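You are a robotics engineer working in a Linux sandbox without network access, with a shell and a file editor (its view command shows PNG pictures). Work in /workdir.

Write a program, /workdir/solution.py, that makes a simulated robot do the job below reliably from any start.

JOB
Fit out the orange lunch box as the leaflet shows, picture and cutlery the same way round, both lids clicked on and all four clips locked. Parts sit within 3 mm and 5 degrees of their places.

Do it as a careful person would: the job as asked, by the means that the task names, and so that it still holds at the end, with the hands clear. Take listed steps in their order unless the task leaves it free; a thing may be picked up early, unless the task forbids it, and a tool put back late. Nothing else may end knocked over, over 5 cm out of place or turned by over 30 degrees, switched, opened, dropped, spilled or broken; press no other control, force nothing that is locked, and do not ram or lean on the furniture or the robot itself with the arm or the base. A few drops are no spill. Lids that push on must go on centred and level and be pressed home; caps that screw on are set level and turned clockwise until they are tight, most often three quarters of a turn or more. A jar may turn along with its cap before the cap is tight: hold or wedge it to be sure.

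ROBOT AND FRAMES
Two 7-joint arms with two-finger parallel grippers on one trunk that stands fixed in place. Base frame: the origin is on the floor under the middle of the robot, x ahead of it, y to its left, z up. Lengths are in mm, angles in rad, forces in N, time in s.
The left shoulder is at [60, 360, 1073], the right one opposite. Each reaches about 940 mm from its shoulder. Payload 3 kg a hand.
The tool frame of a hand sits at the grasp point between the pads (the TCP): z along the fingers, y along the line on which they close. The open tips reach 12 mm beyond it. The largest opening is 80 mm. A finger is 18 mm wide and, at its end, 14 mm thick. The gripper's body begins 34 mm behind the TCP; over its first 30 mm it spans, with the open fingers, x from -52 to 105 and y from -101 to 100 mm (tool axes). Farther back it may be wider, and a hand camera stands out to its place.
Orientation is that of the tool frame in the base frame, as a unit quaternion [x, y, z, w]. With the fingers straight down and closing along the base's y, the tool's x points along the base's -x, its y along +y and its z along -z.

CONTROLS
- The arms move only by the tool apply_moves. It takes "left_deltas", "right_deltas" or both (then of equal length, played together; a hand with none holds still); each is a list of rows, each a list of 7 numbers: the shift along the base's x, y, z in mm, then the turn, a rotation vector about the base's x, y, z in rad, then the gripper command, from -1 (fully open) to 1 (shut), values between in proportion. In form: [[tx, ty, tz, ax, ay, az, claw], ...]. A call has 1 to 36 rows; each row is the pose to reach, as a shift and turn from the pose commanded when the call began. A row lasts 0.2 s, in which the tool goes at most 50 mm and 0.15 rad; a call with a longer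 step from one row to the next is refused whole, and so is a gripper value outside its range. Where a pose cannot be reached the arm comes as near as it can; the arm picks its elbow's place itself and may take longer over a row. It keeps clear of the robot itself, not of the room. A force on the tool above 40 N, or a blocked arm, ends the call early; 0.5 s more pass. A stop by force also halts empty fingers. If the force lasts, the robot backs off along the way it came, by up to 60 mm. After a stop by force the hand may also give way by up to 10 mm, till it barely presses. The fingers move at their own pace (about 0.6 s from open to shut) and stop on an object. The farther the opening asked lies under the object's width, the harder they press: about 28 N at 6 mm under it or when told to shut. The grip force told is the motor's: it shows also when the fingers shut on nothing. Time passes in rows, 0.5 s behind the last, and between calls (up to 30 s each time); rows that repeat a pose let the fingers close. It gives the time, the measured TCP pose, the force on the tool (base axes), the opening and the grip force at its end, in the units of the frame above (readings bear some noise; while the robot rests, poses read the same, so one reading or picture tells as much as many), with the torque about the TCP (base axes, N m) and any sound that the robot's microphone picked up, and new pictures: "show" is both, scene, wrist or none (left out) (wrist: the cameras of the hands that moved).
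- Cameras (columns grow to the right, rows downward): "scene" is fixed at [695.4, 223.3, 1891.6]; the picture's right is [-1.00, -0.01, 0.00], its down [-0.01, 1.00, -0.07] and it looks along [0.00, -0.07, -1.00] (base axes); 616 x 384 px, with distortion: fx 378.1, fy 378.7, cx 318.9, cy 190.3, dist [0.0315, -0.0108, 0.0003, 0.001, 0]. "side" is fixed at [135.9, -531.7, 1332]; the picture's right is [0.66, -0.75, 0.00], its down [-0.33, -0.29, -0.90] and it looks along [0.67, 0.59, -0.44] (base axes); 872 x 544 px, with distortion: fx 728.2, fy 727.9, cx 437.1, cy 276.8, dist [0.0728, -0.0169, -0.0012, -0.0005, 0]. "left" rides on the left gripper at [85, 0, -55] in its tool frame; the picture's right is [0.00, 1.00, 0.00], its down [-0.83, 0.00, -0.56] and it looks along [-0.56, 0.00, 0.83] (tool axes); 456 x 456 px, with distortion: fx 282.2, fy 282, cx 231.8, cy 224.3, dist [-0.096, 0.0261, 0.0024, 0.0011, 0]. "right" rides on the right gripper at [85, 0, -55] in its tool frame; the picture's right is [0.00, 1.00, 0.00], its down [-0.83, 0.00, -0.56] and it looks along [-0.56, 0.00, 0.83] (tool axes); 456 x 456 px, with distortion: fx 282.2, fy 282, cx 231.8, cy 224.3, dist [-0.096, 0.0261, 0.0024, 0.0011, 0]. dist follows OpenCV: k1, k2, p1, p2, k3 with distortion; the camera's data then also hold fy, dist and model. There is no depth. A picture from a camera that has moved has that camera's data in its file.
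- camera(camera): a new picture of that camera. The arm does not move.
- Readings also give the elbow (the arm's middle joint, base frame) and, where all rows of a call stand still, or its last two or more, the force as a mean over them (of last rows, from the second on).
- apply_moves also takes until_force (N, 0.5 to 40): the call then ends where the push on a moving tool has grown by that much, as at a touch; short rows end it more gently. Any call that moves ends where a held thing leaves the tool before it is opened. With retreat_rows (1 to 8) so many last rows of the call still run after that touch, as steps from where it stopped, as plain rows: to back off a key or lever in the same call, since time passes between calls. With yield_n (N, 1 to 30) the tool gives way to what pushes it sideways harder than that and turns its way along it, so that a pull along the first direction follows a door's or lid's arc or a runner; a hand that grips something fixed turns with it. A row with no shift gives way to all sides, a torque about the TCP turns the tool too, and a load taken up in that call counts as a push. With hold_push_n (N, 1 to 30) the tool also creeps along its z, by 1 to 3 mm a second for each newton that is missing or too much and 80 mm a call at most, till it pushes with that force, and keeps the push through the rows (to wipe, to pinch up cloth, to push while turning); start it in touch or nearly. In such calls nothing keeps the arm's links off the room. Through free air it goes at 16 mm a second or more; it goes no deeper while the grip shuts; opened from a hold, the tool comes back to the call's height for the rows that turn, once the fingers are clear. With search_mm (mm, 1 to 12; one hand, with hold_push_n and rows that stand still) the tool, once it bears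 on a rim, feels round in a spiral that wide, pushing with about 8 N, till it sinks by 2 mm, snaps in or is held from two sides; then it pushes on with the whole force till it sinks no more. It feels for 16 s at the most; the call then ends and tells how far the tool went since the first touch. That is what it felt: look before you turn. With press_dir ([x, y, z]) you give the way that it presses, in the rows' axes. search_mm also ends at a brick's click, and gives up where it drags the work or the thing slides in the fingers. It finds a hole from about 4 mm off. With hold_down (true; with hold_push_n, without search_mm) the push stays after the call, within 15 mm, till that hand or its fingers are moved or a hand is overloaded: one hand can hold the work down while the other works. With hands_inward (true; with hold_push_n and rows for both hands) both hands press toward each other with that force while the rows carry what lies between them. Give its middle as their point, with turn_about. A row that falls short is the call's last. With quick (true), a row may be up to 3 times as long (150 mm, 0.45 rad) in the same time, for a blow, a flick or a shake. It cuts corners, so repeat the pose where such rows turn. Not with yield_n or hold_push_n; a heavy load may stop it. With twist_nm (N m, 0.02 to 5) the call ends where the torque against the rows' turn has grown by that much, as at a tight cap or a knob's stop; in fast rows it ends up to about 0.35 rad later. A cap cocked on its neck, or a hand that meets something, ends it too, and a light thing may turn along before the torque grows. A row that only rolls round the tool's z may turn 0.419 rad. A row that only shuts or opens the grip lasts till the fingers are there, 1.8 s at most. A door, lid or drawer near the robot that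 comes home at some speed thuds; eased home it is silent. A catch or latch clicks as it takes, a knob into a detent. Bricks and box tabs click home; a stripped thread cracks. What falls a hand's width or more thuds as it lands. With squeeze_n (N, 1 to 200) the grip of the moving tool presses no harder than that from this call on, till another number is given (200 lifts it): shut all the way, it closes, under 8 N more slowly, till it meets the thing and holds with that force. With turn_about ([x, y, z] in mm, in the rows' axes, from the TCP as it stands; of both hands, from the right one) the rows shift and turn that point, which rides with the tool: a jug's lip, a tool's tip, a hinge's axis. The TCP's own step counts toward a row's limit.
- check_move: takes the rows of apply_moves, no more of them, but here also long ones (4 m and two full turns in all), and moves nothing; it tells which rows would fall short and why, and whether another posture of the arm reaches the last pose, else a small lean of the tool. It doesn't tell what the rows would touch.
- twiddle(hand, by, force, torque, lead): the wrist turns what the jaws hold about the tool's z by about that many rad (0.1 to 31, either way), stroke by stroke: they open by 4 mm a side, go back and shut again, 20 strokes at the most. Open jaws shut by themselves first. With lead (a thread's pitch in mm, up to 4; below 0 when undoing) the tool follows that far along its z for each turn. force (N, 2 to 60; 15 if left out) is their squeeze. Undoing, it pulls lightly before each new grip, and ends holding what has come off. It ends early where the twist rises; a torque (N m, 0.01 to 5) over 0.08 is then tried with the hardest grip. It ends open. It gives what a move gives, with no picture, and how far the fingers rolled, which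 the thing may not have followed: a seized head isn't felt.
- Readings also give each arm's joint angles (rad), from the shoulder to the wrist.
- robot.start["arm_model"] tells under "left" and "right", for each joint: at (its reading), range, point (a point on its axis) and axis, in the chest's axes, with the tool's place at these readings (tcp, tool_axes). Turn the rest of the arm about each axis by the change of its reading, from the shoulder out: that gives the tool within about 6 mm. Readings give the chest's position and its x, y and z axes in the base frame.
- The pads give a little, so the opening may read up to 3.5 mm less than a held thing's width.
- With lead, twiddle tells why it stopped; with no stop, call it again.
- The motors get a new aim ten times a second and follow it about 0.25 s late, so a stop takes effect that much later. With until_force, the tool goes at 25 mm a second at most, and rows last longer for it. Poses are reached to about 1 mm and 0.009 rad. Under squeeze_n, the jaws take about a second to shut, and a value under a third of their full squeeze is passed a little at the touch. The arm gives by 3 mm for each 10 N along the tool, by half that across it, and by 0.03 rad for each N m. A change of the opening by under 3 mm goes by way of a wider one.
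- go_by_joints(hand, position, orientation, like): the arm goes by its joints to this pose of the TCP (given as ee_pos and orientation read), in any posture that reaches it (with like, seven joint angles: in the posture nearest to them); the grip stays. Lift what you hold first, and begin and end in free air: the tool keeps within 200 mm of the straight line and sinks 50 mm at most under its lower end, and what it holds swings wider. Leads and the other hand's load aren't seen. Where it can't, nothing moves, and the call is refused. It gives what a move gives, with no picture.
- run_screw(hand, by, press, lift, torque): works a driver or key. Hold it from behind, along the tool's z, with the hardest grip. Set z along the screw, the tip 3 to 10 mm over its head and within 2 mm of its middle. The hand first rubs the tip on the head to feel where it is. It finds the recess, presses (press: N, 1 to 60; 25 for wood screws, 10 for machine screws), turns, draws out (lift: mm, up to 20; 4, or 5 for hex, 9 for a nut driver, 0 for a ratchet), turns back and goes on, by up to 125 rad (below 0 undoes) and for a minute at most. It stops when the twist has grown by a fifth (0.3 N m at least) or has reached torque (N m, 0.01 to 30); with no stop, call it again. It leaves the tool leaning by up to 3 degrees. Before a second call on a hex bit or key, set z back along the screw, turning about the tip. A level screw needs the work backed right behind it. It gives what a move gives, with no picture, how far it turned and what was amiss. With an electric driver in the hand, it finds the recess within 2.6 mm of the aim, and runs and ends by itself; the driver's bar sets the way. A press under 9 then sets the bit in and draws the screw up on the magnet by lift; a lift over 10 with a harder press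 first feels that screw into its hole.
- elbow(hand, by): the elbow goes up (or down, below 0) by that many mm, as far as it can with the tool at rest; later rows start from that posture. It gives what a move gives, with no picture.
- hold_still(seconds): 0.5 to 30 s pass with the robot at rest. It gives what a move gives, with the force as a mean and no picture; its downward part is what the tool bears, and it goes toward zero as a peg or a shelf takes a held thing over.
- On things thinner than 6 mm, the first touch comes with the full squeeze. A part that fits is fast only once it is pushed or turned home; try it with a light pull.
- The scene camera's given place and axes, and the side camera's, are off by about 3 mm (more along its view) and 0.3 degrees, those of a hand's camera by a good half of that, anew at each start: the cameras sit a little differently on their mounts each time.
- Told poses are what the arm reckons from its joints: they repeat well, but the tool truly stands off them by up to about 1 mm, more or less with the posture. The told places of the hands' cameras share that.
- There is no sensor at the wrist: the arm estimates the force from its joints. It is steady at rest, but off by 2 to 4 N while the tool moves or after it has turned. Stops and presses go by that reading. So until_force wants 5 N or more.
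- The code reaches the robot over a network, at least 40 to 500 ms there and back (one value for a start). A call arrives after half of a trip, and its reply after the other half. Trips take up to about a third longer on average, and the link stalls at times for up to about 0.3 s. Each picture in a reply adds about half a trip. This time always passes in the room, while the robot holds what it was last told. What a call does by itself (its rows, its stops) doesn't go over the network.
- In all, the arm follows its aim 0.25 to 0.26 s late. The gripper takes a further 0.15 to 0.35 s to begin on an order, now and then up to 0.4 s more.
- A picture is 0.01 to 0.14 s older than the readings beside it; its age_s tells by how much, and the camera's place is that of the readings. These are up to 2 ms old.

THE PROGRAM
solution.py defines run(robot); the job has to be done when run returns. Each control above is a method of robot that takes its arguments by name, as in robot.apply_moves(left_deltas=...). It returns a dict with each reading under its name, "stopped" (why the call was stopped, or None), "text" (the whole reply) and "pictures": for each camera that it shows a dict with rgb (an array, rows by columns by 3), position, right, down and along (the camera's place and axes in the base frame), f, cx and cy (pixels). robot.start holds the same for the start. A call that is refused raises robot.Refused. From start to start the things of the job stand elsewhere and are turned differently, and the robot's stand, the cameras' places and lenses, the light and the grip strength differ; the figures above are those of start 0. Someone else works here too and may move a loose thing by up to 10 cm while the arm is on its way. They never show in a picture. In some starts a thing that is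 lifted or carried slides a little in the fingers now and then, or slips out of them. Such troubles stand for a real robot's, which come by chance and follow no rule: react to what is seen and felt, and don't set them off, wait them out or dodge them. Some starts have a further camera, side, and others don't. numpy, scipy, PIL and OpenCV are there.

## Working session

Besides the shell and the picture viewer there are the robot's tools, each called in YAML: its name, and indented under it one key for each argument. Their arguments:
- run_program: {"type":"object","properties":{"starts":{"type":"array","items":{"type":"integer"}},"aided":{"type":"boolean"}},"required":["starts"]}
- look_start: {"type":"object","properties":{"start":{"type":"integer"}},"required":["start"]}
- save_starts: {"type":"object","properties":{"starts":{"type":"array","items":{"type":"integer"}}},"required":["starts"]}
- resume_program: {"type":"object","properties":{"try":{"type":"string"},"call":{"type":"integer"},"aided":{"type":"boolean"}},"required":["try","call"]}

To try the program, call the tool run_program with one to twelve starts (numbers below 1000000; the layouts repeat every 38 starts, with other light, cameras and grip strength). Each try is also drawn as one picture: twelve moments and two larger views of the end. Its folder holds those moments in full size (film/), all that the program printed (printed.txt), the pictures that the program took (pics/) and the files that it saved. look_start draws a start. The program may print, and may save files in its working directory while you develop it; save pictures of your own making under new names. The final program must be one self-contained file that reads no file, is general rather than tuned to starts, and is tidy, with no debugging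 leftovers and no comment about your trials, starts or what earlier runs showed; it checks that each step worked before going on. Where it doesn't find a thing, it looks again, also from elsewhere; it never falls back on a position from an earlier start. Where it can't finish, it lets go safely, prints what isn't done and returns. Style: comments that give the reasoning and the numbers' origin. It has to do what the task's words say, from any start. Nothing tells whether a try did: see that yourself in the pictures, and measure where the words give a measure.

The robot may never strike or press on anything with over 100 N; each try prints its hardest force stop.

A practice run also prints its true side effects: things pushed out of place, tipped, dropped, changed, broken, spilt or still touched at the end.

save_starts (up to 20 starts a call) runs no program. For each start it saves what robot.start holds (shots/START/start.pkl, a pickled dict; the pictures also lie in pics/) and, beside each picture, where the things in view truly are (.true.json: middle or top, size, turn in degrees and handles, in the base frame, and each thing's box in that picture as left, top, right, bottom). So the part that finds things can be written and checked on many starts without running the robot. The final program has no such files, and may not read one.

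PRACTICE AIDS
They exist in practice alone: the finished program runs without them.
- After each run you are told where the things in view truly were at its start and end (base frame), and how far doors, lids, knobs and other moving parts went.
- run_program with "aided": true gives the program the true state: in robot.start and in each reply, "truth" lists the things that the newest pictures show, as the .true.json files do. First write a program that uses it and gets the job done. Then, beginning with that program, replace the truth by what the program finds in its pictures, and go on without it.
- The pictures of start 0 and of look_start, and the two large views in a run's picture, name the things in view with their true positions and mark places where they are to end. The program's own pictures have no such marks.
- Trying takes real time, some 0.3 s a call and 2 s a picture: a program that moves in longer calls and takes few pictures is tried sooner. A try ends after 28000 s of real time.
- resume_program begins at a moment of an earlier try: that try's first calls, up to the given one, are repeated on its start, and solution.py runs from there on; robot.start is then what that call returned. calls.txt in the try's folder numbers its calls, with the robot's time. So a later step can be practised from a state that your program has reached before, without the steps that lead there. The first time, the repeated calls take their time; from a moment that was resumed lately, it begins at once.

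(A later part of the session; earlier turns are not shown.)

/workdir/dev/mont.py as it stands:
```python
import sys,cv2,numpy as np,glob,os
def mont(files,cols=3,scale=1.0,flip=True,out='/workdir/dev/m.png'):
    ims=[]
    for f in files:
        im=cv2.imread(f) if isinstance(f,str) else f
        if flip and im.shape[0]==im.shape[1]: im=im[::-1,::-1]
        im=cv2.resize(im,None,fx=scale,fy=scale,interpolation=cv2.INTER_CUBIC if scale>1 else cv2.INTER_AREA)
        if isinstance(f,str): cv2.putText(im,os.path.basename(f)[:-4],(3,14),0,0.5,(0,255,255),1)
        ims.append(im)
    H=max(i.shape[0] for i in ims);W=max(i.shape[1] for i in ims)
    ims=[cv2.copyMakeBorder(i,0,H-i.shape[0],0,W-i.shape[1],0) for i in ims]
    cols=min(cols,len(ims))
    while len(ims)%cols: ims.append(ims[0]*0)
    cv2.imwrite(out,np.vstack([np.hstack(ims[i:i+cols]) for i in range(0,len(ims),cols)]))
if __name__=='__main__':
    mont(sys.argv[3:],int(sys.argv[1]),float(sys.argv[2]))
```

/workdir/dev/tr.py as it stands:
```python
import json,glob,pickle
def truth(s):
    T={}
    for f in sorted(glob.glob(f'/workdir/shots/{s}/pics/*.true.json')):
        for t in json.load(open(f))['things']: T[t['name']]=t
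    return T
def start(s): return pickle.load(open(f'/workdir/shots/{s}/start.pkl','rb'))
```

run_program:
  starts: [118,119,120,121,122,123]
  aided: true

```text
start 118: the program ran to its end; ended at 606 s after 397 calls; force stops 0; side effects: none; picture: runs/053_start118/film.png
truly, at the start (base frame, mm): lunch box divider middle [780.0, -25.0, 791.0], turned -90.0 degrees; pickle tub middle [832.0, -109.0, 785.0], turned -103.0 degrees; small spoon middle [747.0, -150.0, 784.0], turned -90.0 degrees; small fork middle [705.0, -150.0, 783.0], turned -90.0 degrees; pickle tub lid middle [785.0, -266.0, 772.0], turned -35.0 degrees; balloon lunch box lid middle [775.0, 385.0, 799.0], turned -90.0 degrees; orange lunch box middle [785.0, 135.0, 794.0], turned -90.0 degrees; purple lunch box left end clip middle [795.0, -480.0, 932.0], turned to -0.0 degrees (shut 0.0, open 110.0); lunch box work board middle [765.0, 135.0, 779.0], turned -90.0 degrees; orange lunch box right end clip middle [775.0, 271.0, 805.0], turned to 110.0 degrees (shut 0.0, open 110.0); orange lunch box near side clip middle [700.0, 385.0, 805.0], turned to 110.0 degrees (shut 0.0, open 110.0); purple lunch box near side clip middle [735.0, -584.0, 932.0], turned to -0.0 degrees (shut 0.0, open 110.0)
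truly, at the end (base frame, mm): lunch box divider middle [782.0, 117.0, 794.0], turned -90.0 degrees; pickle tub middle [781.0, 81.0, 788.0], turned 91.0 degrees; small spoon middle [801.0, 172.0, 792.0], turned -90.0 degrees; small fork middle [762.0, 172.0, 791.0], turned -90.0 degrees; pickle tub lid middle [781.0, 81.0, 807.0], turned -89.0 degrees; balloon lunch box lid middle [782.0, 135.0, 821.0], turned -90.0 degrees; purple lunch box near side clip middle [735.0, -584.0, 932.0], turned to -0.0 degrees (shut 0.0, open 110.0); purple lunch box left end clip middle [795.0, -480.0, 932.0], turned to -0.0 degrees (shut 0.0, open 110.0); purple lunch box lid middle [800.0, -580.0, 941.0], turned -87.0 degrees; purple lunch box middle [800.0, -580.0, 915.0], turned -87.0 degrees
truly, parts that move: purple lunch box left end clip turns from 0 (shut) to 110 (open) degrees: -0 at the start, -0 to -0 on the way, -0 at the end; orange lunch box right end clip turns from 0 (shut) to 110 (open) degrees: 110 at the start, 109.7 to 110 on the way, 109.7 at the end; orange lunch box near side clip turns from 0 (shut) to 110 (open) degrees: 110 at the start, 109.7 to 110 on the way, 109.7 at the end; purple lunch box near side clip turns from 0 (shut) to 110 (open) degrees: -0 at the start, -0 to -0 on the way, -0 at the end; orange lunch box far side clip turns from 0 (shut) to 110 (open) degrees: 110 at the start, 109.7 to 110 on the way, 109.7 at the end; orange lunch box left end clip turns from 0 (shut) to 110 (open) degrees: 110 at the start, 104.6 to 110 on the way, 107.8 at the end; pink lunch box near side clip turns from 0 (shut) to 110 (open) degrees: -0 at the start, -0 to -0 on the way, -0 at the end; right bench cupboard door turns from 0 (shut) to 108 (open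) degrees: 0 at the start, 0 to 0 on the way, 0 at the end
the grip on the tub reads 0.0 mm instead of 50
TEST DROP
TEST DROP
TEST DROP
The lunch box is fitted out and locked.

start 119: the program ran to its end; ended at 1070 s after 635 calls; force stops 0; side effects: none; picture: runs/053_start119/film.png
truly, at the start (base frame, mm): lunch box divider middle [680.0, -25.0, 791.0], turned -90.0 degrees; pickle tub middle [749.0, -268.0, 781.0], turned -107.0 degrees; small spoon middle [647.0, -150.0, 784.0], turned -90.0 degrees; small fork middle [605.0, -150.0, 783.0], turned -90.0 degrees; pickle tub lid middle [647.0, -267.0, 772.0], turned 53.0 degrees; balloon lunch box lid middle [675.0, 385.0, 799.0], turned -90.0 degrees; purple lunch box left end clip middle [695.0, -480.0, 932.0], turned to -0.0 degrees (shut 0.0, open 110.0); purple lunch box near side clip middle [636.0, -583.0, 932.0], turned to -0.0 degrees (shut 0.0, open 110.0); purple lunch box lid middle [700.0, -580.0, 941.0], turned -87.0 degrees; purple lunch box middle [700.0, -580.0, 915.0], turned -87.0 degrees; orange lunch box right end clip middle [675.0, 272.0, 805.0], turned to 110.0 degrees (shut 0.0, open 110.0); orange lunch box middle [685.0, 135.0, 794.0], turned -90.0 degrees; lunch box work board middle [665.0, 135.0, 779.0], turned -90.0 degrees; purple lunch box far side clip middle [764.0, -577.0, 932.0], turned to -0.0 degrees (shut 0.0, open 110.0); orange lunch box near side clip middle [600.0, 385.0, 805.0], turned to 110.0 degrees (shut 0.0, open 110.0); lunch box leaflet middle [879.0, 149.0, 893.0], turned -90.0 degrees
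truly, at the end (base frame, mm): lunch box divider middle [684.0, 117.0, 794.0], turned -91.0 degrees; pickle tub middle [682.0, 81.0, 788.0], turned -90.0 degrees; small spoon middle [703.0, 172.0, 792.0], turned -91.0 degrees; small fork middle [589.0, -67.0, 771.0], turned -111.0 degrees; pickle tub lid middle [682.0, 81.0, 807.0], turned -90.0 degrees; balloon lunch box lid middle [683.0, 135.0, 821.0], turned -90.0 degrees; purple lunch box near side clip middle [636.0, -583.0, 932.0], turned to -0.0 degrees (shut 0.0, open 110.0); purple lunch box left end clip middle [695.0, -480.0, 932.0], turned to -0.0 degrees (shut 0.0, open 110.0); purple lunch box lid middle [700.0, -580.0, 941.0], turned -87.0 degrees; purple lunch box middle [700.0, -580.0, 915.0], turned -87.0 degrees; orange lunch box left end clip middle [684.0, 249.0, 826.0], turned to 103.4 degrees (shut 0.0, open 110.0); purple lunch box far side clip middle [764.0, -577.0, 932.0], turned to -0.0 degrees (shut 0.0, open 110.0); orange lunch box near side clip middle [608.0, 135.0, 827.0], turned to 109.8 degrees (shut 0.0, open 110.0)
truly, parts that move: purple lunch box left end clip turns from 0 (shut) to 110 (open) degrees: -0 at the start, -0 to -0 on the way, -0 at the end; purple lunch box near side clip turns from 0 (shut) to 110 (open) degrees: -0 at the start, -0 to -0 on the way, -0 at the end; orange lunch box right end clip turns from 0 (shut) to 110 (open) degrees: 110 at the start, 105.7 to 110 on the way, 109.9 at the end; purple lunch box far side clip turns from 0 (shut) to 110 (open) degrees: -0 at the start, -0 to -0 on the way, -0 at the end; orange lunch box near side clip turns from 0 (shut) to 110 (open) degrees: 110 at the start, 109.8 to 110 on the way, 109.8 at the end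; orange lunch box far side clip turns from 0 (shut) to 110 (open) degrees: 110 at the start, 109.7 to 110 on the way, 109.7 at the end; pink lunch box right end clip turns from 0 (shut) to 110 (open) degrees: -0 at the start, -0 to -0 on the way, -0 at the end; orange lunch box left end clip turns from 0 (shut) to 110 (open) degrees: 110 at the start, 100.5 to 110 on the way, 103.4 at the end
TEST DROP
neither hand can take the fork as it lies
neither hand can take the fork as it lies
GAVE UP fork
TEST DROP
TEST DROP
The lunch box is fitted out and locked.

start 120: the program ran to its end; ended at 681 s after 449 calls; force stops 0; side effects: none; picture: runs/053_start120/film.png
truly, at the start (base frame, mm): lunch box divider middle [680.0, -25.0, 791.0], turned -90.0 degrees; pickle tub middle [641.0, -327.0, 776.0], turned 84.0 degrees; small spoon middle [647.0, -150.0, 784.0], turned -90.0 degrees; small fork middle [605.0, -150.0, 783.0], turned -90.0 degrees; pickle tub lid middle [782.0, -117.0, 772.0], turned 4.0 degrees; balloon lunch box lid middle [675.0, 385.0, 799.0], turned -90.0 degrees; orange lunch box right end clip middle [675.0, 271.0, 805.0], turned to 110.0 degrees (shut 0.0, open 110.0); orange lunch box near side clip middle [600.0, 385.0, 805.0], turned to 110.0 degrees (shut 0.0, open 110.0); orange lunch box middle [685.0, 135.0, 794.0], turned -90.0 degrees; purple lunch box left end clip middle [695.0, -480.0, 932.0], turned to -0.0 degrees (shut 0.0, open 110.0); lunch box work board middle [665.0, 135.0, 779.0], turned -90.0 degrees; orange lunch box far side clip middle [750.0, 385.0, 805.0], turned to 110.0 degrees (shut 0.0, open 110.0); purple lunch box near side clip middle [635.0, -584.0, 932.0], turned to -0.0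 degrees (shut 0.0, open 110.0); lunch box leaflet middle [879.0, 149.0, 893.0], turned -90.0 degrees; purple lunch box lid middle [700.0, -580.0, 941.0], turned -87.0 degrees; orange lunch box left end clip middle [675.0, 498.0, 805.0], turned to 110.0 degrees (shut 0.0, open 110.0)
truly, at the end (base frame, mm): lunch box divider middle [685.0, 116.0, 794.0], turned -90.0 degrees; pickle tub middle [684.0, 81.0, 788.0], turned -90.0 degrees; small spoon middle [707.0, 161.0, 794.0], turned -74.0 degrees; small fork middle [631.0, 14.0, 771.0], turned -64.0 degrees; pickle tub lid middle [684.0, 81.0, 807.0], turned 90.0 degrees; balloon lunch box lid middle [685.0, 134.0, 821.0], turned -90.0 degrees; purple lunch box near side clip middle [635.0, -584.0, 932.0], turned to -0.0 degrees (shut 0.0, open 110.0); purple lunch box left end clip middle [695.0, -480.0, 932.0], turned to -0.0 degrees (shut 0.0, open 110.0); purple lunch box lid middle [700.0, -580.0, 941.0], turned -87.0 degrees; purple lunch box middle [700.0, -580.0, 915.0], turned -87.0 degrees; orange lunch box left end clip middle [686.0, 248.0, 826.0], turned to 105.6 degrees (shut 0.0, open 110.0); orange lunch box near side clip middle [611.0, 135.0, 827.0], turned to 109.7 degrees (shut 0.0, open 110.0)
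truly, parts that move: orange lunch box right end clip turns from 0 (shut) to 110 (open) degrees: 110 at the start, 109.7 to 110 on the way, 109.7 at the end; orange lunch box near side clip turns from 0 (shut) to 110 (open) degrees: 110 at the start, 109.7 to 110 on the way, 109.7 at the end; purple lunch box left end clip turns from 0 (shut) to 110 (open) degrees: -0 at the start, -0 to -0 on the way, -0 at the end; orange lunch box far side clip turns from 0 (shut) to 110 (open) degrees: 110 at the start, 109.9 to 110 on the way, 109.9 at the end; purple lunch box near side clip turns from 0 (shut) to 110 (open) degrees: -0 at the start, -0 to -0 on the way, -0 at the end; orange lunch box left end clip turns from 0 (shut) to 110 (open) degrees: 110 at the start, 105.5 to 110 on the way, 105.6 at the end; pink lunch box right end clip turns from 0 (shut) to 110 (open) degrees: -0 at the start, -0 to -0 on the way, -0 at the end; right bench cupboard door turns from 0 (shut) to 108 (open) degrees: 0 at the start, 0 to 0 on the way, 0 at the end
TEST DROP
neither hand can take the fork as it lies
neither hand can take the fork as it lies
GAVE UP fork
TEST DROP
the fingers met something over the spoon
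the fingers met something over the spoon
GAVE UP spoon
TEST DROP
The lunch box is fitted out and locked.

start 121: the program ran to its end; ended at 669 s after 412 calls; force stops 0; side effects: none; picture: runs/053_start121/film.png
truly, at the start (base frame, mm): lunch box divider middle [680.0, -25.0, 791.0], turned -90.0 degrees; pickle tub middle [721.0, -100.0, 785.0], turned -90.0 degrees; small spoon middle [647.0, -150.0, 784.0], turned -90.0 degrees; small fork middle [605.0, -150.0, 783.0], turned -90.0 degrees; pickle tub lid middle [715.0, -214.0, 775.0], turned -5.0 degrees; balloon lunch box lid middle [675.0, 385.0, 799.0], turned -90.0 degrees; orange lunch box middle [685.0, 135.0, 794.0], turned -90.0 degrees; orange lunch box right end clip middle [675.0, 271.0, 805.0], turned to 110.0 degrees (shut 0.0, open 110.0); lunch box work board middle [665.0, 135.0, 779.0], turned -90.0 degrees; purple lunch box left end clip middle [695.0, -480.0, 932.0], turned to -0.0 degrees (shut 0.0, open 110.0); orange lunch box near side clip middle [600.0, 385.0, 805.0], turned to 110.0 degrees (shut 0.0, open 110.0); lunch box leaflet middle [879.0, 149.0, 893.0], turned -90.0 degrees; purple lunch box near side clip middle [635.0, -584.0, 932.0], turned to -0.0 degrees (shut 0.0, open 110.0); orange lunch box far side clip middle [750.0, 385.0, 805.0], turned to 110.0 degrees (shut 0.0, open 110.0); purple lunch box lid middle [700.0, -580.0, 941.0], turned -87.0 degrees; purple lunch box middle [700.0, -580.0, 915.0], turned -87.0 degrees
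truly, at the end (base frame, mm): lunch box divider middle [683.0, 117.0, 794.0], turned -89.0 degrees; pickle tub middle [683.0, 82.0, 788.0], turned -89.0 degrees; small spoon middle [702.0, 172.0, 792.0], turned -90.0 degrees; small fork middle [662.0, 171.0, 791.0], turned -91.0 degrees; pickle tub lid middle [683.0, 81.0, 807.0], turned 90.0 degrees; balloon lunch box lid middle [682.0, 135.0, 821.0], turned -90.0 degrees; purple lunch box near side clip middle [635.0, -584.0, 932.0], turned to -0.0 degrees (shut 0.0, open 110.0); purple lunch box left end clip middle [695.0, -480.0, 932.0], turned to -0.0 degrees (shut 0.0, open 110.0); purple lunch box lid middle [700.0, -580.0, 941.0], turned -87.0 degrees; purple lunch box middle [700.0, -580.0, 915.0], turned -87.0 degrees; orange lunch box left end clip middle [681.0, 249.0, 826.0], turned to 105.7 degrees (shut 0.0, open 110.0); orange lunch box near side clip middle [607.0, 134.0, 827.0], turned to 109.7 degrees (shut 0.0, open 110.0)
truly, parts that move: orange lunch box right end clip turns from 0 (shut) to 110 (open) degrees: 110 at the start, 103.6 to 110 on the way, 110 at the end; purple lunch box left end clip turns from 0 (shut) to 110 (open) degrees: -0 at the start, -0 to -0 on the way, -0 at the end; orange lunch box near side clip turns from 0 (shut) to 110 (open) degrees: 110 at the start, 109.7 to 110 on the way, 109.7 at the end; purple lunch box near side clip turns from 0 (shut) to 110 (open) degrees: -0 at the start, -0 to -0 on the way, -0 at the end; orange lunch box far side clip turns from 0 (shut) to 110 (open) degrees: 110 at the start, 109.8 to 110 on the way, 109.8 at the end; pink lunch box right end clip turns from 0 (shut) to 110 (open) degrees: -0 at the start, -0 to -0 on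 the way, -0 at the end; right bench cupboard door turns from 0 (shut) to 108 (open) degrees: 0 at the start, 0 to 0 on the way, 0 at the end; orange lunch box left end clip turns from 0 (shut) to 110 (open) degrees: 110 at the start, 99.1 to 110 on the way, 105.7 at the end
neither hand can take the divider as it lies
TEST DROP
TEST DROP
TEST DROP
The lunch box is fitted out and locked.

start 122: the program ran to its end; ended at 588 s after 335 calls; force stops 0; side effects: none; picture: runs/053_start122/film.png
truly, at the start (base frame, mm): lunch box divider middle [630.0, 25.0, 791.0], turned -90.0 degrees; pickle tub middle [646.0, -275.0, 776.0], turned -68.0 degrees; small spoon middle [597.0, -100.0, 784.0], turned -90.0 degrees; small fork middle [555.0, -100.0, 783.0], turned -90.0 degrees; pickle tub lid middle [761.0, -191.0, 766.0], turned -104.0 degrees; balloon lunch box lid middle [625.0, 435.0, 799.0], turned -90.0 degrees; purple lunch box left end clip middle [645.0, -430.0, 932.0], turned to -0.0 degrees (shut 0.0, open 110.0); orange lunch box middle [635.0, 185.0, 794.0], turned -90.0 degrees; orange lunch box right end clip middle [625.0, 321.0, 805.0], turned to 110.0 degrees (shut 0.0, open 110.0); lunch box leaflet middle [829.0, 199.0, 893.0], turned -90.0 degrees; lunch box work board middle [615.0, 185.0, 779.0], turned -90.0 degrees; purple lunch box near side clip middle [585.0, -533.0, 932.0], turned to -0.0 degrees (shut 0.0, open 110.0); purple lunch box lid middle [650.0, -530.0, 941.0], turned -87.0 degrees; purple lunch box middle [650.0, -530.0, 915.0], turned -87.0 degrees; purple lunch box far side clip middle [714.0, -527.0, 932.0], turned to -0.0 degrees (shut 0.0, open 110.0); orange lunch box near side clip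 middle [550.0, 435.0, 805.0], turned to 110.0 degrees (shut 0.0, open 110.0)
truly, at the end (base frame, mm): lunch box divider middle [634.0, 167.0, 794.0], turned -90.0 degrees; pickle tub middle [634.0, 130.0, 788.0], turned 91.0 degrees; small spoon middle [655.0, 219.0, 792.0], turned -90.0 degrees; small fork middle [615.0, 221.0, 791.0], turned -90.0 degrees; pickle tub lid middle [634.0, 129.0, 807.0], turned -89.0 degrees; balloon lunch box lid middle [635.0, 184.0, 821.0], turned -90.0 degrees; purple lunch box near side clip middle [585.0, -533.0, 932.0], turned to -0.0 degrees (shut 0.0, open 110.0); purple lunch box left end clip middle [645.0, -430.0, 932.0], turned to -0.0 degrees (shut 0.0, open 110.0); purple lunch box lid middle [650.0, -530.0, 941.0], turned -87.0 degrees; purple lunch box middle [650.0, -530.0, 915.0], turned -87.0 degrees; orange lunch box left end clip middle [636.0, 298.0, 826.0], turned to 103.0 degrees (shut 0.0, open 110.0); orange lunch box near side clip middle [560.0, 184.0, 827.0], turned to 109.7 degrees (shut 0.0, open 110.0); lunch box work board middle [615.0, 185.0, 779.0], turned -90.0 degrees; orange lunch box middle [635.0, 184.0, 794.0], turned -90.0 degrees
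truly, parts that move: purple lunch box left end clip turns from 0 (shut) to 110 (open) degrees: -0 at the start, -0 to -0 on the way, -0 at the end; orange lunch box right end clip turns from 0 (shut) to 110 (open) degrees: 110 at the start, 102.6 to 110 on the way, 108.7 at the end; purple lunch box near side clip turns from 0 (shut) to 110 (open) degrees: -0 at the start, -0 to -0 on the way, -0 at the end; purple lunch box far side clip turns from 0 (shut) to 110 (open) degrees: -0 at the start, -0 to -0 on the way, -0 at the end; orange lunch box near side clip turns from 0 (shut) to 110 (open) degrees: 110 at the start, 109.7 to 110 on the way, 109.7 at the end; orange lunch box far side clip turns from 0 (shut) to 110 (open) degrees: 110 at the start, 109.8 to 110 on the way, 109.8 at the end; orange lunch box left end clip turns from 0 (shut) to 110 (open) degrees: 110 at the start, 101.3 to 110 on the way, 103 at the end; pink lunch box right end clip turns from 0 (shut) to 110 (open) degrees: -0 at the start, -0 to -0 on the way, -0 at the end
TEST DROP
TEST DROP
TEST DROP
The lunch box is fitted out and locked.

start 123: the program ran to its end; ended at 1026 s after 540 calls; force stops 0; side effects: none; picture: runs/053_start123/film.png
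truly, at the start (base frame, mm): lunch box divider middle [780.0, 25.0, 791.0], turned -90.0 degrees; pickle tub middle [864.0, -235.0, 776.0], turned 107.0 degrees; small spoon middle [747.0, -100.0, 784.0], turned -90.0 degrees; small fork middle [705.0, -100.0, 783.0], turned -90.0 degrees; pickle tub lid middle [848.0, -88.0, 775.0], turned -172.0 degrees; balloon lunch box lid middle [775.0, 435.0, 799.0], turned -90.0 degrees; purple lunch box left end clip middle [795.0, -430.0, 932.0], turned to -0.0 degrees (shut 0.0, open 110.0); purple lunch box near side clip middle [735.0, -534.0, 932.0], turned to -0.0 degrees (shut 0.0, open 110.0); orange lunch box near side clip middle [700.0, 435.0, 805.0], turned to 110.0 degrees (shut 0.0, open 110.0); orange lunch box right end clip middle [775.0, 321.0, 805.0], turned to 110.0 degrees (shut 0.0, open 110.0); purple lunch box lid middle [800.0, -530.0, 941.0], turned -87.0 degrees; lunch box work board middle [765.0, 185.0, 779.0], turned -90.0 degrees; orange lunch box middle [785.0, 185.0, 794.0], turned -90.0 degrees; purple lunch box middle [800.0, -530.0, 915.0], turned -87.0 degrees; purple lunch box far side clip middle [864.0, -527.0, 932.0], turned to -0.0 degrees (shut 0.0, open 110.0); orange lunch box far side clip middle [850.0, 435.0, 805.0], turned to 110.0 degrees (shut 0.0, open 110.0)
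truly, at the end (base frame, mm): lunch box divider middle [785.0, 165.0, 794.0], turned -91.0 degrees; pickle tub middle [784.0, 128.0, 788.0], turned -91.0 degrees; small spoon middle [806.0, 219.0, 792.0], turned -91.0 degrees; small fork middle [749.0, 132.0, 820.0], turned -90.0 degrees; pickle tub lid middle [784.0, 128.0, 807.0], turned -91.0 degrees; balloon lunch box lid middle [788.0, 184.0, 823.0], turned -91.0 degrees; purple lunch box near side clip middle [735.0, -534.0, 932.0], turned to -0.0 degrees (shut 0.0, open 110.0); purple lunch box left end clip middle [795.0, -430.0, 932.0], turned to -0.0 degrees (shut 0.0, open 110.0); purple lunch box lid middle [800.0, -530.0, 941.0], turned -87.0 degrees; purple lunch box middle [800.0, -530.0, 915.0], turned -87.0 degrees
truly, parts that move: purple lunch box left end clip turns from 0 (shut) to 110 (open) degrees: -0 at the start, -0 to -0 on the way, -0 at the end; purple lunch box near side clip turns from 0 (shut) to 110 (open) degrees: -0 at the start, -0 to -0 on the way, -0 at the end; orange lunch box near side clip turns from 0 (shut) to 110 (open) degrees: 110 at the start, 109.6 to 110 on the way, 109.6 at the end; orange lunch box right end clip turns from 0 (shut) to 110 (open) degrees: 110 at the start, 106.1 to 110 on the way, 109.5 at the end; purple lunch box far side clip turns from 0 (shut) to 110 (open) degrees: -0 at the start, -0 to -0 on the way, -0 at the end; orange lunch box far side clip turns from 0 (shut) to 110 (open) degrees: 110 at the start, 109.7 to 110 on the way, 109.7 at the end; orange lunch box left end clip turns from 0 (shut) to 110 (open) degrees: 110 at the start, 89.9 to 110 on the way, 93.2 at the end; right bench cupboard door turns from 0 (shut) to 108 (open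) degrees: 0 at the start, 0 to 0 on the way, 0 at the end
TEST DROP
neither hand can take the fork as it lies
neither hand can take the fork as it lies
GAVE UP fork
TEST DROP
TEST DROP
GAVE UP box lid
The lunch box is fitted out and locked.
```

```bash
cd /workdir/dev && cat > sh <<'EOF'
#!/bin/bash
# sh RUN STEP key [n] : events of one step with that part's truth
./lg $1 | awk -v s="STEP $2" '/^STEP/{on=($0==s)} on' | grep -vE "^ [0-9.]+ [lr] " | sed -E "s/^ LOOK ([0-9]+).*\| ($3 [^|]*).*/ L\1 \2/; s/^ LOOK ([0-9]+).*/ L\1/; s/np.float64//; s/array//" | awk '/^ L[0-9]/{k=$0; sub(/^ L[0-9]+/,"",k); if(k==p) next; p=k} {print}' | grep -vE "(measure|INSPECT|confirm) " | uniq | cut -c1-170 | head -${4:-30}
EOF
chmod +x sh; ./sh 053_start118 tub tub 12; echo ----; ./sh 053_start121 divider div 14; ./lg 053_start121 | grep -E "measure (tub|spoon|fork)" | head -8 | cut -c1-150; echo ----; ./sh 053_start119 fork fork 16; echo ---; ./sh 053_start120 fork fork 16;  echo ---; ./sh 053_start120 spoon spoon 22; echo ---; ./sh 053_start123 fork fork 12
```

```text
STEP tub
PLAN tub right [0 0 28.6 46.6 0 173.9] 50 [-88. -150 0 0 0 -90.]
 L5 tub 832 -109 785 y-13 t0 
TROUBLE the grip on the tub reads 0.0 mm instead of 50
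 L6 tub 790 -75 785 y-14 t0 
 triangulate tub 0.87 (([5.6, -209.1, -0.4, -2.1, -0.4, -14.]), (2.0))
STEP tub
PLAN tub right [0 0 28.4 0 -20 0.] 50 [-88. -150 0 0 0 90.]
 L11 tub 697 -17 855 y90 t2 
 in hand tub 0.95 slid 0.98 [-0.1 -1.7 -0.6 -0.2 -0.3 0.3] [-0.8 -0.7 1.2 0 -2.4 0.5]
PLAN tub left [0 0 31. 0 0 180.] 18.2 None
 L12 tub 693 -16 785 y90 t0 
----
STEP divider
 L1 div 680 -25 791 y0 t0 
PLAN divider left [0 0 39. 0 0 0.] 2.2 None
 L3 div 686 116 864 y0 t0 
PUT divider short 0.3 [0.6 -0.1] []
 L4 div 686 116 794 y0 t0 
STEP divider
 L11 div 687 117 794 y0 t0 
 triangulate divider 0.90 (([1.3, -17.7, 3.1, -0.2, 0 , -0.1]), (0.0))
 triangulate divider 0.90 (([1.4, -17.7, 2.7, -0.1, 0 , -0.2]), (0.0))
 triangulate divider 0.90 (([1.9, -18.1, 2.5, -0.5, 0 , -0.1]), (0.0))
 triangulate divider 0.89 (([1.4, -17.8, 2.6, -0.2, 0 , -0.1]), (0.0))
 triangulate divider 0.89 (([1.5, -17.6, 2.7, 0 , -0.1, -0.2]), (0.0))
TROUBLE neither hand can take the divider as it lies
 measure tub free 0.93 flat 0.92 seen 1.00 [36.4 -234.6 0 0 0 -0.2] free-flat [-0.4 -0.3 1.5 0.1 0.2 0.3]
 measure tub free 0.93 flat 0.92 seen 1.00 [36.4 -234.6 0 0 0 179.8] free-flat [0.4 0.3 1.5 -0.1 -0.2 0.3]
 measure tub free 0.93 flat 0.92 seen 1.00 [36.4 -234.6 0 0 0 -0.2] free-flat [-0.4 -0.3 1.5 0.1 0.2 0.3]
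 measure tub free 0.93 flat 0.92 seen 1.00 [36.4 -234.6 0 0 0 179.8] free-flat [0.4 0.3 1.4 -0.1 -0.2 0.3]
 measure tub free 0.93 flat 0.92 seen 1.00 [36.4 -234.6 0 0 0 -0.2] free-flat [-0.4 -0.3 1.5 0.1 0.2 0.3]
 measure tub lid free 1.00 flat 1.00 seen 1.00 [30.3 -348.6 0 0 0 85.] free-flat [0 0.1 0.1 0.5 -0.2 0.1]
 measure tub lid free 1.00 flat 1.00 seen 1.00 [30.3 -348.6 0 0 0 85.] free-flat [0 0.1 0.1 0.5 -0.2 0.1]
 measure tub lid free 1.00 flat 1.00 seen 1.00 [30.3 -348.6 0 0 0 85.] free-flat [0 0.1 0.1 0.5 -0.2 0.1]
----
STEP fork
PLAN fork left [0 16. 10 0 0 -90.] 8.8 None
 L13 fork 605 -150 783 y0 t0 
TROUBLE TEST DROP
 L14 fork 666 165 794 y-31 t146 
 triangulate fork 0.89 (([-17.8, 29.6, 21.1, 3.2, -28.7, -33.1]), (28.0))
 still fork 0.89
STEP fork
PLAN fork left [3.6 16. 9.2 -20.7 20.7 -88.3] 7 [-88. -195. 5.3 0 -26.4 0.]
 still fork 0.88
 L19 fork 596 -61 853 y0 t91 
 in hand fork 0.00 slid 0.41 [0 0 0 0 0 0.] [-1.7 3. -4.6 -5.3 -2.4 -2.5]
PLAN fork left [3.6 4. 9.2 -20.7 20.7 -88.3] 7 [-88. -195. 5.3 0 -26.4 0.]
 L20 fork 595 -60 778 y0 t90 
PLAN fork left [0 16. 13. 0 0 90.] 8.8 [-75. -180 0 0 0 -60.]
TROUBLE neither hand can take the fork as it lies
---
STEP fork
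PLAN fork left [0 16. 10 0 0 -90.] 8.8 None
 L13 fork 605 -150 783 y0 t0 
TROUBLE TEST DROP
 L14 fork 631 14 771 y26 t0 
 triangulate fork 0.87 (([-54.5, -121.7, 0.1, -2. , 4.9, 25.5]), (5.0))
STEP fork
 triangulate fork 0.85 (([-54.3, -121.7, 0.2, -1.8, 3.3, 25.6]), (4.0))
 triangulate fork 0.85 (([-54. , -121.7, -0.2, -2.1, 4.3, 25.6]), (5.0))
 triangulate fork 0.84 (([-54.4, -121.9, 0.6, -1.6, 3.7, 25.6]), (4.0))
 triangulate fork 0.86 (([-54.3, -121.9, 0.5, -2. , 3.6, 25.6]), (4.0))
 triangulate fork 0.83 (([-54.5, -121.8, 0.6, -1.8, 3.1, 25.6]), (4.0))
TROUBLE neither hand can take the fork as it lies
 triangulate fork 0.85 (([-54.3, -121.8, 0 , -1.9, 4.4, 25.6]), (5.0))
STEP fork
 triangulate fork 0.86 (([-54.3, -121.6, 0.2, -2.1, 4.1, 25.6]), (5.0))
---
STEP spoon
PLAN spoon left [0 16. 10 0 0 -90.] 8.8 None
 L56 spoon 647 -150 784 y0 t0 
TROUBLE TEST DROP
 L57 spoon 707 161 794 y17 t19 
 triangulate spoon 0.90 (([21. , 26.4, 22.4, 2.5, 19.5, 17.5]), (20.0))
 still spoon 0.95
STEP spoon
PLAN spoon left [-2.6 16. 9.6 14.7 -14.7 -89.1] 7 [-88. -195. 3.9 0 18.8 0.]
 still spoon 0.88
TROUBLE the fingers met something over the spoon
 L62 spoon 707 161 794 y17 t20 
 triangulate spoon 0.94 (([20.9, 26.3, 22.2, 2.3, 20.4, 17.5]), (20.0))
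 still spoon 0.95
STEP spoon
PLAN spoon left [-2.7 4. 9.5 15.4 -15.4 -89.] 7 [-88. -195. 4. 0 19.6 0.]
 still spoon 0.87
TROUBLE the fingers met something over the spoon
 triangulate spoon 0.94 (([20.7, 26.3, 22.7, 2.3, 21.2, 17.7]), (21.0))
 still spoon 0.95
STEP spoon
GAVE UP
---
STEP fork
PLAN fork left [0 16. 10 0 0 -90.] 8.8 None
 L15 fork 705 -100 783 y0 t0 
TROUBLE TEST DROP
 L16 fork 748 132 820 y1 t2 
 triangulate fork 0.89 (([-37.2, -51.8, 47.6, -2.4, -6.2, 0.7]), (7.0))
 still fork 0.86
STEP fork
 triangulate fork 0.91 (([-37.3, -51.9, 47.8, -2.5, -6.6, 0.6]), (7.0))
 triangulate fork 0.90 (([-37.1, -52. , 47.6, -2. , -7.1, 0.7]), (7.0))
 triangulate fork 0.89 (([-37.2, -52.1, 47.5, -2.3, -6.3, 0.7]), (7.0))
 triangulate fork 0.87 (([-37.2, -52.2, 47.9, -2.6, -7.4, 0.7]), (8.0))
```

```bash
cd /workdir/dev && ./lg 053_start121 | grep -E "STEP|INSPECT|measure (divider|orange)|TROUBLE|triang" | head -24 | cut -c1-150; ./lg 053_start120 | grep -B4 "met something" | cut -c1-150 | grep -v LOOK; ./lg 053_start119 | grep -A22 "in hand fork 0.00" | cut -c1-170 | sed 's/| div.*| fork/fork/; s/| tlid.*//'; cat ld.py
```

```text
 measure orange box free 0.77 flat 0.71 seen 1.00 [-15.8 134.6 0 0 0 -0.1] free-flat [-1.9 -0.2 -1.3 -0.7 2.8 -0.1]
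 measure orange box free 0.79 flat 0.72 seen 1.00 [-15.8 134.6 0 0 0 179.9] free-flat [0.6 0.4 -1.2 1.5 -4.2 -0.5]
 measure orange box free 0.75 flat 0.71 seen 1.00 [-15.9 134.6 0 0 0 -180.] free-flat [1.8 0.2 -1.3 0.9 -2.9 -0.2]
 measure orange box free 0.77 flat 0.72 seen 1.00 [-15.8 134.6 0 0 0 -0.1] free-flat [-0.6 -0.4 -1.2 -1.5 3.7 -0.3]
 measure orange box free 0.77 flat 0.71 seen 1.00 [-15.9 134.6 0 0 0 -0.] free-flat [-1.6 -0.2 -1.2 -1. 3.8 -0.2]
STEP divider
 measure divider free 0.98 flat 0.97 seen 1.00 [-6.3 -159.8 0 0 0 0.] free-flat [-2.2 -0.1 4.6 0 8.2 0.1]
 measure orange box free 0.96 flat 0.96 seen 1.00 [-0.4 -0.4 0 0 0 0.1] free-flat [-0.1 0 -0.4 0 0.1 0.]
 measure divider free 0.96 flat 0.95 seen 0.97 [0.7 -18.4 3. 0 0 0.] free-flat [-4.1 0.5 6.6 -0.1 -5. 0.4]
INSPECT divider 1.1 mm 0.0 deg [1.1 0.1 0 0 0 -0.]
STEP tub
 measure orange box free 0.96 flat 0.96 seen 1.00 [-0.3 -0.4 0 0 0 0.] free-flat [-0.2 0 0.4 -0.1 0.2 -0.]
INSPECT tub 1.2 mm 0.1 deg [0.8 -0.9 0 0 0 -0.1]
 measure divider free 0.94 flat 0.94 seen 0.99 [1. -18.4 3. 0 0 0.] free-flat [-3.2 0.5 6.3 -0.1 -5.2 0.4]
INSPECT divider 1.3 mm 0.0 deg [1.3 0 0 0 0 -0.]
STEP tub lid
 measure orange box free 0.91 flat 0.91 seen 1.00 [-0.2 -0.6 0 0 0 -0.] free-flat [-0.2 0 1.1 0 0.2 0.]
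INSPECT tub lid 0.4 mm 0.2 deg [-0.3 0.3 0 0 0 179.8]
 measure divider free 0.92 flat 0.92 seen 0.99 [2.6 -18.4 3. 0 0 -0.] free-flat [-4.5 0.6 6.8 -0.1 -3.6 0.2]
INSPECT divider 2.9 mm 0.0 deg [2.9 0.2 0 0 0 -0.]
STEP divider
 triangulate divider 0.90 (array([1.3, -17.7, 3.1, -0.2, 0 , -0.1]), np.float64(0.0))
 triangulate divider 0.90 (array([1.4, -17.7, 2.7, -0.1, 0 , -0.2]), np.float64(0.0))
 triangulate divider 0.90 (array([1.9, -18.1, 2.5, -0.5, 0 , -0.1]), np.float64(0.0))
 still spoon 0.88
 519.8 l [17.9 38.5 57.1] e26 yaw -73.1 [5.2 1.6] err [0 -0.1 -0.2] F 0.1 0.2 1.3 w 15.8 0.0
 522.4 l [17.5 40 38.7] e26 yaw -73.1 [5.2 1.6] err [0.3 -0.7 5.3] F -0.1 0.8 0.8 w 15.8 0.1 TOUCH10
TROUBLE the fingers met something over the spoon
--
 still spoon 0.87
 562.9 l [21.9 27. 56.8] e29 yaw -73.3 [4.9 1.6] err [0.3 0 0.7] F -0.8 0.9 -0.9 w 15.8 0.1
 565.1 l [21.2 28.7 38.2] e29 yaw -73.3 [5. 1.7] err [0.3 -0.5 6.] F 0.6 -1.4 0.8 w 15.8 0.1 TOUCH8
TROUBLE the fingers met something over the spoon
 in hand fork 0.00 slid 0.41 [0 0 0 0 0 0.] [-1.7 3. -4.6 -5.3 -2.4 -2.5]
 332.8 l [-89.2 -179.5 12.2] e45 yaw -89.8 [-0.2 -0.] err [-0.1 -0.4 2.1] F -1.8 0.6 3.7 w 3.6 38.7
 334.7 l [-89.3 -179.5 12.2] e45 yaw -89.8 [-0.2 -0.] err [-0.2 -0.4 2.1] F -0.8 -1.0 -0.5 w 29.5 0.0
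 336.3 l [-89.5 -179.1 54.3] e45 yaw -89.8 [-0.2 -0.] err [-0.4 0 -0.8] F 0.3 -0.1 -1.2 w 29.5 0.0
PLAN fork left [3.6 4. 9.2 -20.7 20.7 -88.3] 7 [-88. -195. 5.3 0 -26.4 0.]
 338.5 l [-89.5 -191.2 92.7] e43 yaw -89.8 [-0.2 -0.] err [-0.3 -0.1 0.5] F 0.6 -0.9 -0.9 w 15.5 0.1
 339.6 l [-89.6 -191.2 92.5] e43 yaw -89.8 [-0.2 -0.] err [-0.3 -0.1 0.] F 0.6 -0.9 -0.5 w 15.5 0.0
 340.8 l [-89.6 -191.2 92.5] e43 yaw -89.8 [-0.2 -0.] err [-0.3 -0.1 0.] F 0.6 -1.5 -0.1 w 15.5 0.1
 LOOK 20 fork 595 -60 778 y0 t90 
 measure fork free 0.31 flat 0.23 seen 1.00 [-86.9 -201.1 0 0 0 8.3] free-flat [0.6 0.4 -7.3 -3.6 -26.7 -1.3]
 343.5 l [-189.5 42.5 157.3] e0 yaw -48.4 [-0.1 -0.3] err [-0.8 -0.1 -0.4] F 1.2 0.1 -1.0 w 15.5 0.0
 345.5 l [-286.9 275.7 223.] e5 yaw -6.8 [-0.6 -0.1] err [1.2 -0.6 0.1] F 2.1 -1.5 -2.6 w 15.5 0.1
 346.5 l [-304.5 314.6 234.5] e12 yaw -0.2 [-0.1 0.1] err [0.2 -0.6 0.7] F 1.3 -1.3 -2.4 w 15.5 0.0
 348.6 r [-109.8 -431.5 208.] e0 yaw -0.2 [-0.2 0.1] err [0.3 0.4 0.4] F 2.1 -1.7 1.3 w 79.9 0.1
 350.2 r [18.9 -330 190.1] e0 yaw 0.3 [-0.1 -0.] err [-0.6 0 0.1] F 3.1 -2.3 -0.2 w 79.9 0.1
 LOOK 21 fork 595 -60 778 y0 t90 
 measure fork free 0.70 flat 0.70 seen 0.76 [-93.1 -195.6 0 0 0 179.6] free-flat [0.2 -1. -2.3 -3.9 0 -0.4]
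 measure fork free 0.68 flat 0.70 seen 0.76 [-93.1 -195.7 0 0 0 179.6] free-flat [-0.5 2.6 4.8 2.3 0 0.3]
 measure fork free 0.69 flat 0.79 seen 0.66 [-93.1 -184.5 0 0 0 -179.2] free-flat [0.2 0.8 -1.4 2.9 0 -0.2]
 measure fork free 0.43 flat 0.66 seen 0.83 [-93.1 -197.7 0 0 0 179.7] free-flat [-0.1 12.8 -3.5 0.7 0 -1.4]
 measure fork free 0.82 flat 0.78 seen 0.59 [-93.1 -179.6 0 0 0 -179.2] free-flat [0.2 -1.8 -2.1 1.4 0 0.3]
 measure fork free 0.61 flat 0.30 seen 0.76 [-94. -228.7 0 0 0 -173.] free-flat [-0.4 -7.3 -10.5 47.8 -3.2 -1.9]
 measure fork free 0.82 flat 0.77 seen 0.54 [-93.1 -175.3 0 0 0 -179.5] free-flat [0.8 -2. -8.4 -6.3 0.1 -0.2]
import pickle,glob,os,json,time
from tr import *
from mont import mont
for f in ('p0_geo','p1_parts','p2_vis','p3_arm','p4_bench'): exec(open(f'/workdir/dev/{f}.py').read())
np.set_printoptions(suppress=True,precision=2,linewidth=200)
def toolof(rep,h):
    T=pose(*rep[h+'_ee_pos']); T[:3,:3]=Rotation.from_quat(rep[h+'_orientation']).as_matrix(); return T
def draw(v,im=None,k=2):
    if im is None: im=cv2.resize((v.rgb[:,:,::-1]*255*(1-.4*v.hidden[:,:,None])).astype(np.uint8),None,fx=k,fy=k,interpolation=cv2.INTER_CUBIC)
    if not hasattr(v,'last'): return im
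    px,n,o,f,s,m=v.last
    for p,ff,ss,mm in zip(px,f,s,m):
        q=((p+.5)*k).astype(int)
        if ss and 0<=q[0]<im.shape[1] and 0<=q[1]<im.shape[0]: im[q[1],q[0]]=(0,255,0) if mm else (255,0,255); im[q[1]-1,q[0]]=im[q[1],q[0]]
    return im
def getview(s,i):
    st,REC=pickle.load(open(f'/workdir/runs/014_start{s}/rec.pkl','rb')); X,Y,_=truth(s)['orange lunch box']['centre']
    h,tag,rep,rr=REC[i];T=toolof(rep,h); v=View(rr['pictures'][h],placed(T,CAMERA_AT))
    T0=toolof(st,h); e=View(st['pictures'][h],placed(T0,CAMERA_AT)).camera_error(T0,80); v.eye=placed(T,CAMERA_AT+e); v.hidden|=v.cover(finger_solids(80),T,3)
    return v,pose(X,Y,769)
def rect(v,P,z,ys,xs,k=10,grid=5):
    y=np.arange(ys[1],ys[0],-1/k);x=np.arange(xs[1],xs[0],-1/k); G=np.stack([*np.meshgrid(x,y,indexing='ij'),np.full((len(x),len(y)),z)],-1)
    im=np.ascontiguousarray((np.clip(cv2.remap(v.rgb,v.project(placed(P,G)).astype(np.float32),None,cv2.INTER_CUBIC),0,1)[:,:,::-1]*255).astype(np.uint8))
    for gy in range(int(np.ceil(ys[0]/grid))*grid,int(ys[1]),grid):
        if gy%10==0: cv2.putText(im,str(gy),(int((ys[1]-gy)*k)-8,10),0,.35,(255,255,255))
        for gx in range(int(np.ceil(xs[0]/grid))*grid,int(xs[1]),grid):
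            cv2.circle(im,(int(round((ys[1]-gy)*k)),int(round((xs[1]-gx)*k))),1,(255,255,0),-1)
            if gx%10==0: cv2.putText(im,str(gx),(0,int((xs[1]-gx)*k)+3),0,.35,(255,255,255))
    return im

NAMES={BOX:('orange lunch box',25),LID:('balloon lunch box lid',5),DIVIDER:('lunch box divider',22),TUB:('pickle tub',16),TUB_LID:('pickle tub lid',6),FORK:('small fork',2),SPOON:('small spoon',3)}
def err(part,P,TT):
    n,h=NAMES[part]; t=TT[n]
    return np.r_[placed(P,[0,0,h])-t['centre'],wrapped(yaw_of(P)-t['yaw']-90,180 if part.symmetric or part is BOX else 360),lean(P)-t['tilt']]
def log(*a): pass

def runview(run,i):
    """The i-th LOOK of a run, as the program saw it, and the bench frame's origin."""
    d=glob.glob(f'/workdir/runs/{run}*')[0]; h,T,w,errs,O=pickle.load(open(d+'/shots.pkl','rb'))[i]
    f=[x for x in sorted(glob.glob(d+'/pics/*.png'),key=lambda x:int(os.path.basename(x).split('_')[0])) if not os.path.basename(x).startswith('000') and ('left' in x or 'right' in x)][i]
    p=json.load(open(f[:-4]+'.json')); p['rgb']=cv2.imread(f)[:,:,::-1]
    v=View(p,placed(T,CAMERA_AT+np.median(errs,axis=0))); v.hidden|=v.cover([PALM,*finger_solids(w)],T,2); v.tool=T; v.file=f
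    return v,pose(*O)
def overlay(v,part,F,k=3,half=(300,300),at=None):
    im=cv2.resize((v.rgb[:,:,::-1]*255).astype(np.uint8),None,fx=k,fy=k,interpolation=cv2.INTER_CUBIC)
    for p in v.project(v.outline(part,F)[0]): cv2.circle(im,tuple(((p+.5)*k).astype(int).tolist()),0,(0,255,255),1)
    c=(v.project(F[:3,3] if at is None else placed(F,at))*k).astype(int)-half; c=np.maximum(c,0)
    return im[c[1]:c[1]+2*half[1],c[0]:c[0]+2*half[0]][::-1,::-1]

def looks(run):
    """Truth logged at each LOOK: {i: {name: (x,y,z,yaw,tilt)}}"""
    out={}
    for l in open(glob.glob(f'/workdir/runs/{run}*')[0]+'/log.txt'):
        if l.startswith('  LOOK'):
            a=l.split('|'); out[int(a[0].split()[1])]={b.split()[0]:np.array([float(x.lstrip('yt')) for x in b.split()[1:]]) for b in a[1:]}
    return out

def followed(pattern,runs='0[23]*'):
    """(run, look index, line) for each LOOK followed by a log line that matches."""
    out=[]
    for d in sorted(glob.glob(f'/workdir/runs/{runs}')):
        if not os.path.exists(d+'/shots.pkl') or not os.path.exists(d+'/log.txt'): continue
        i=None
        for l in open(d+'/log.txt'):
            if l.startswith('  LOOK'): i=int(l.split()[1])
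            elif re.search(pattern,l) and i is not None: out.append((os.path.basename(d),i,l.strip())); i=None
    return out
```

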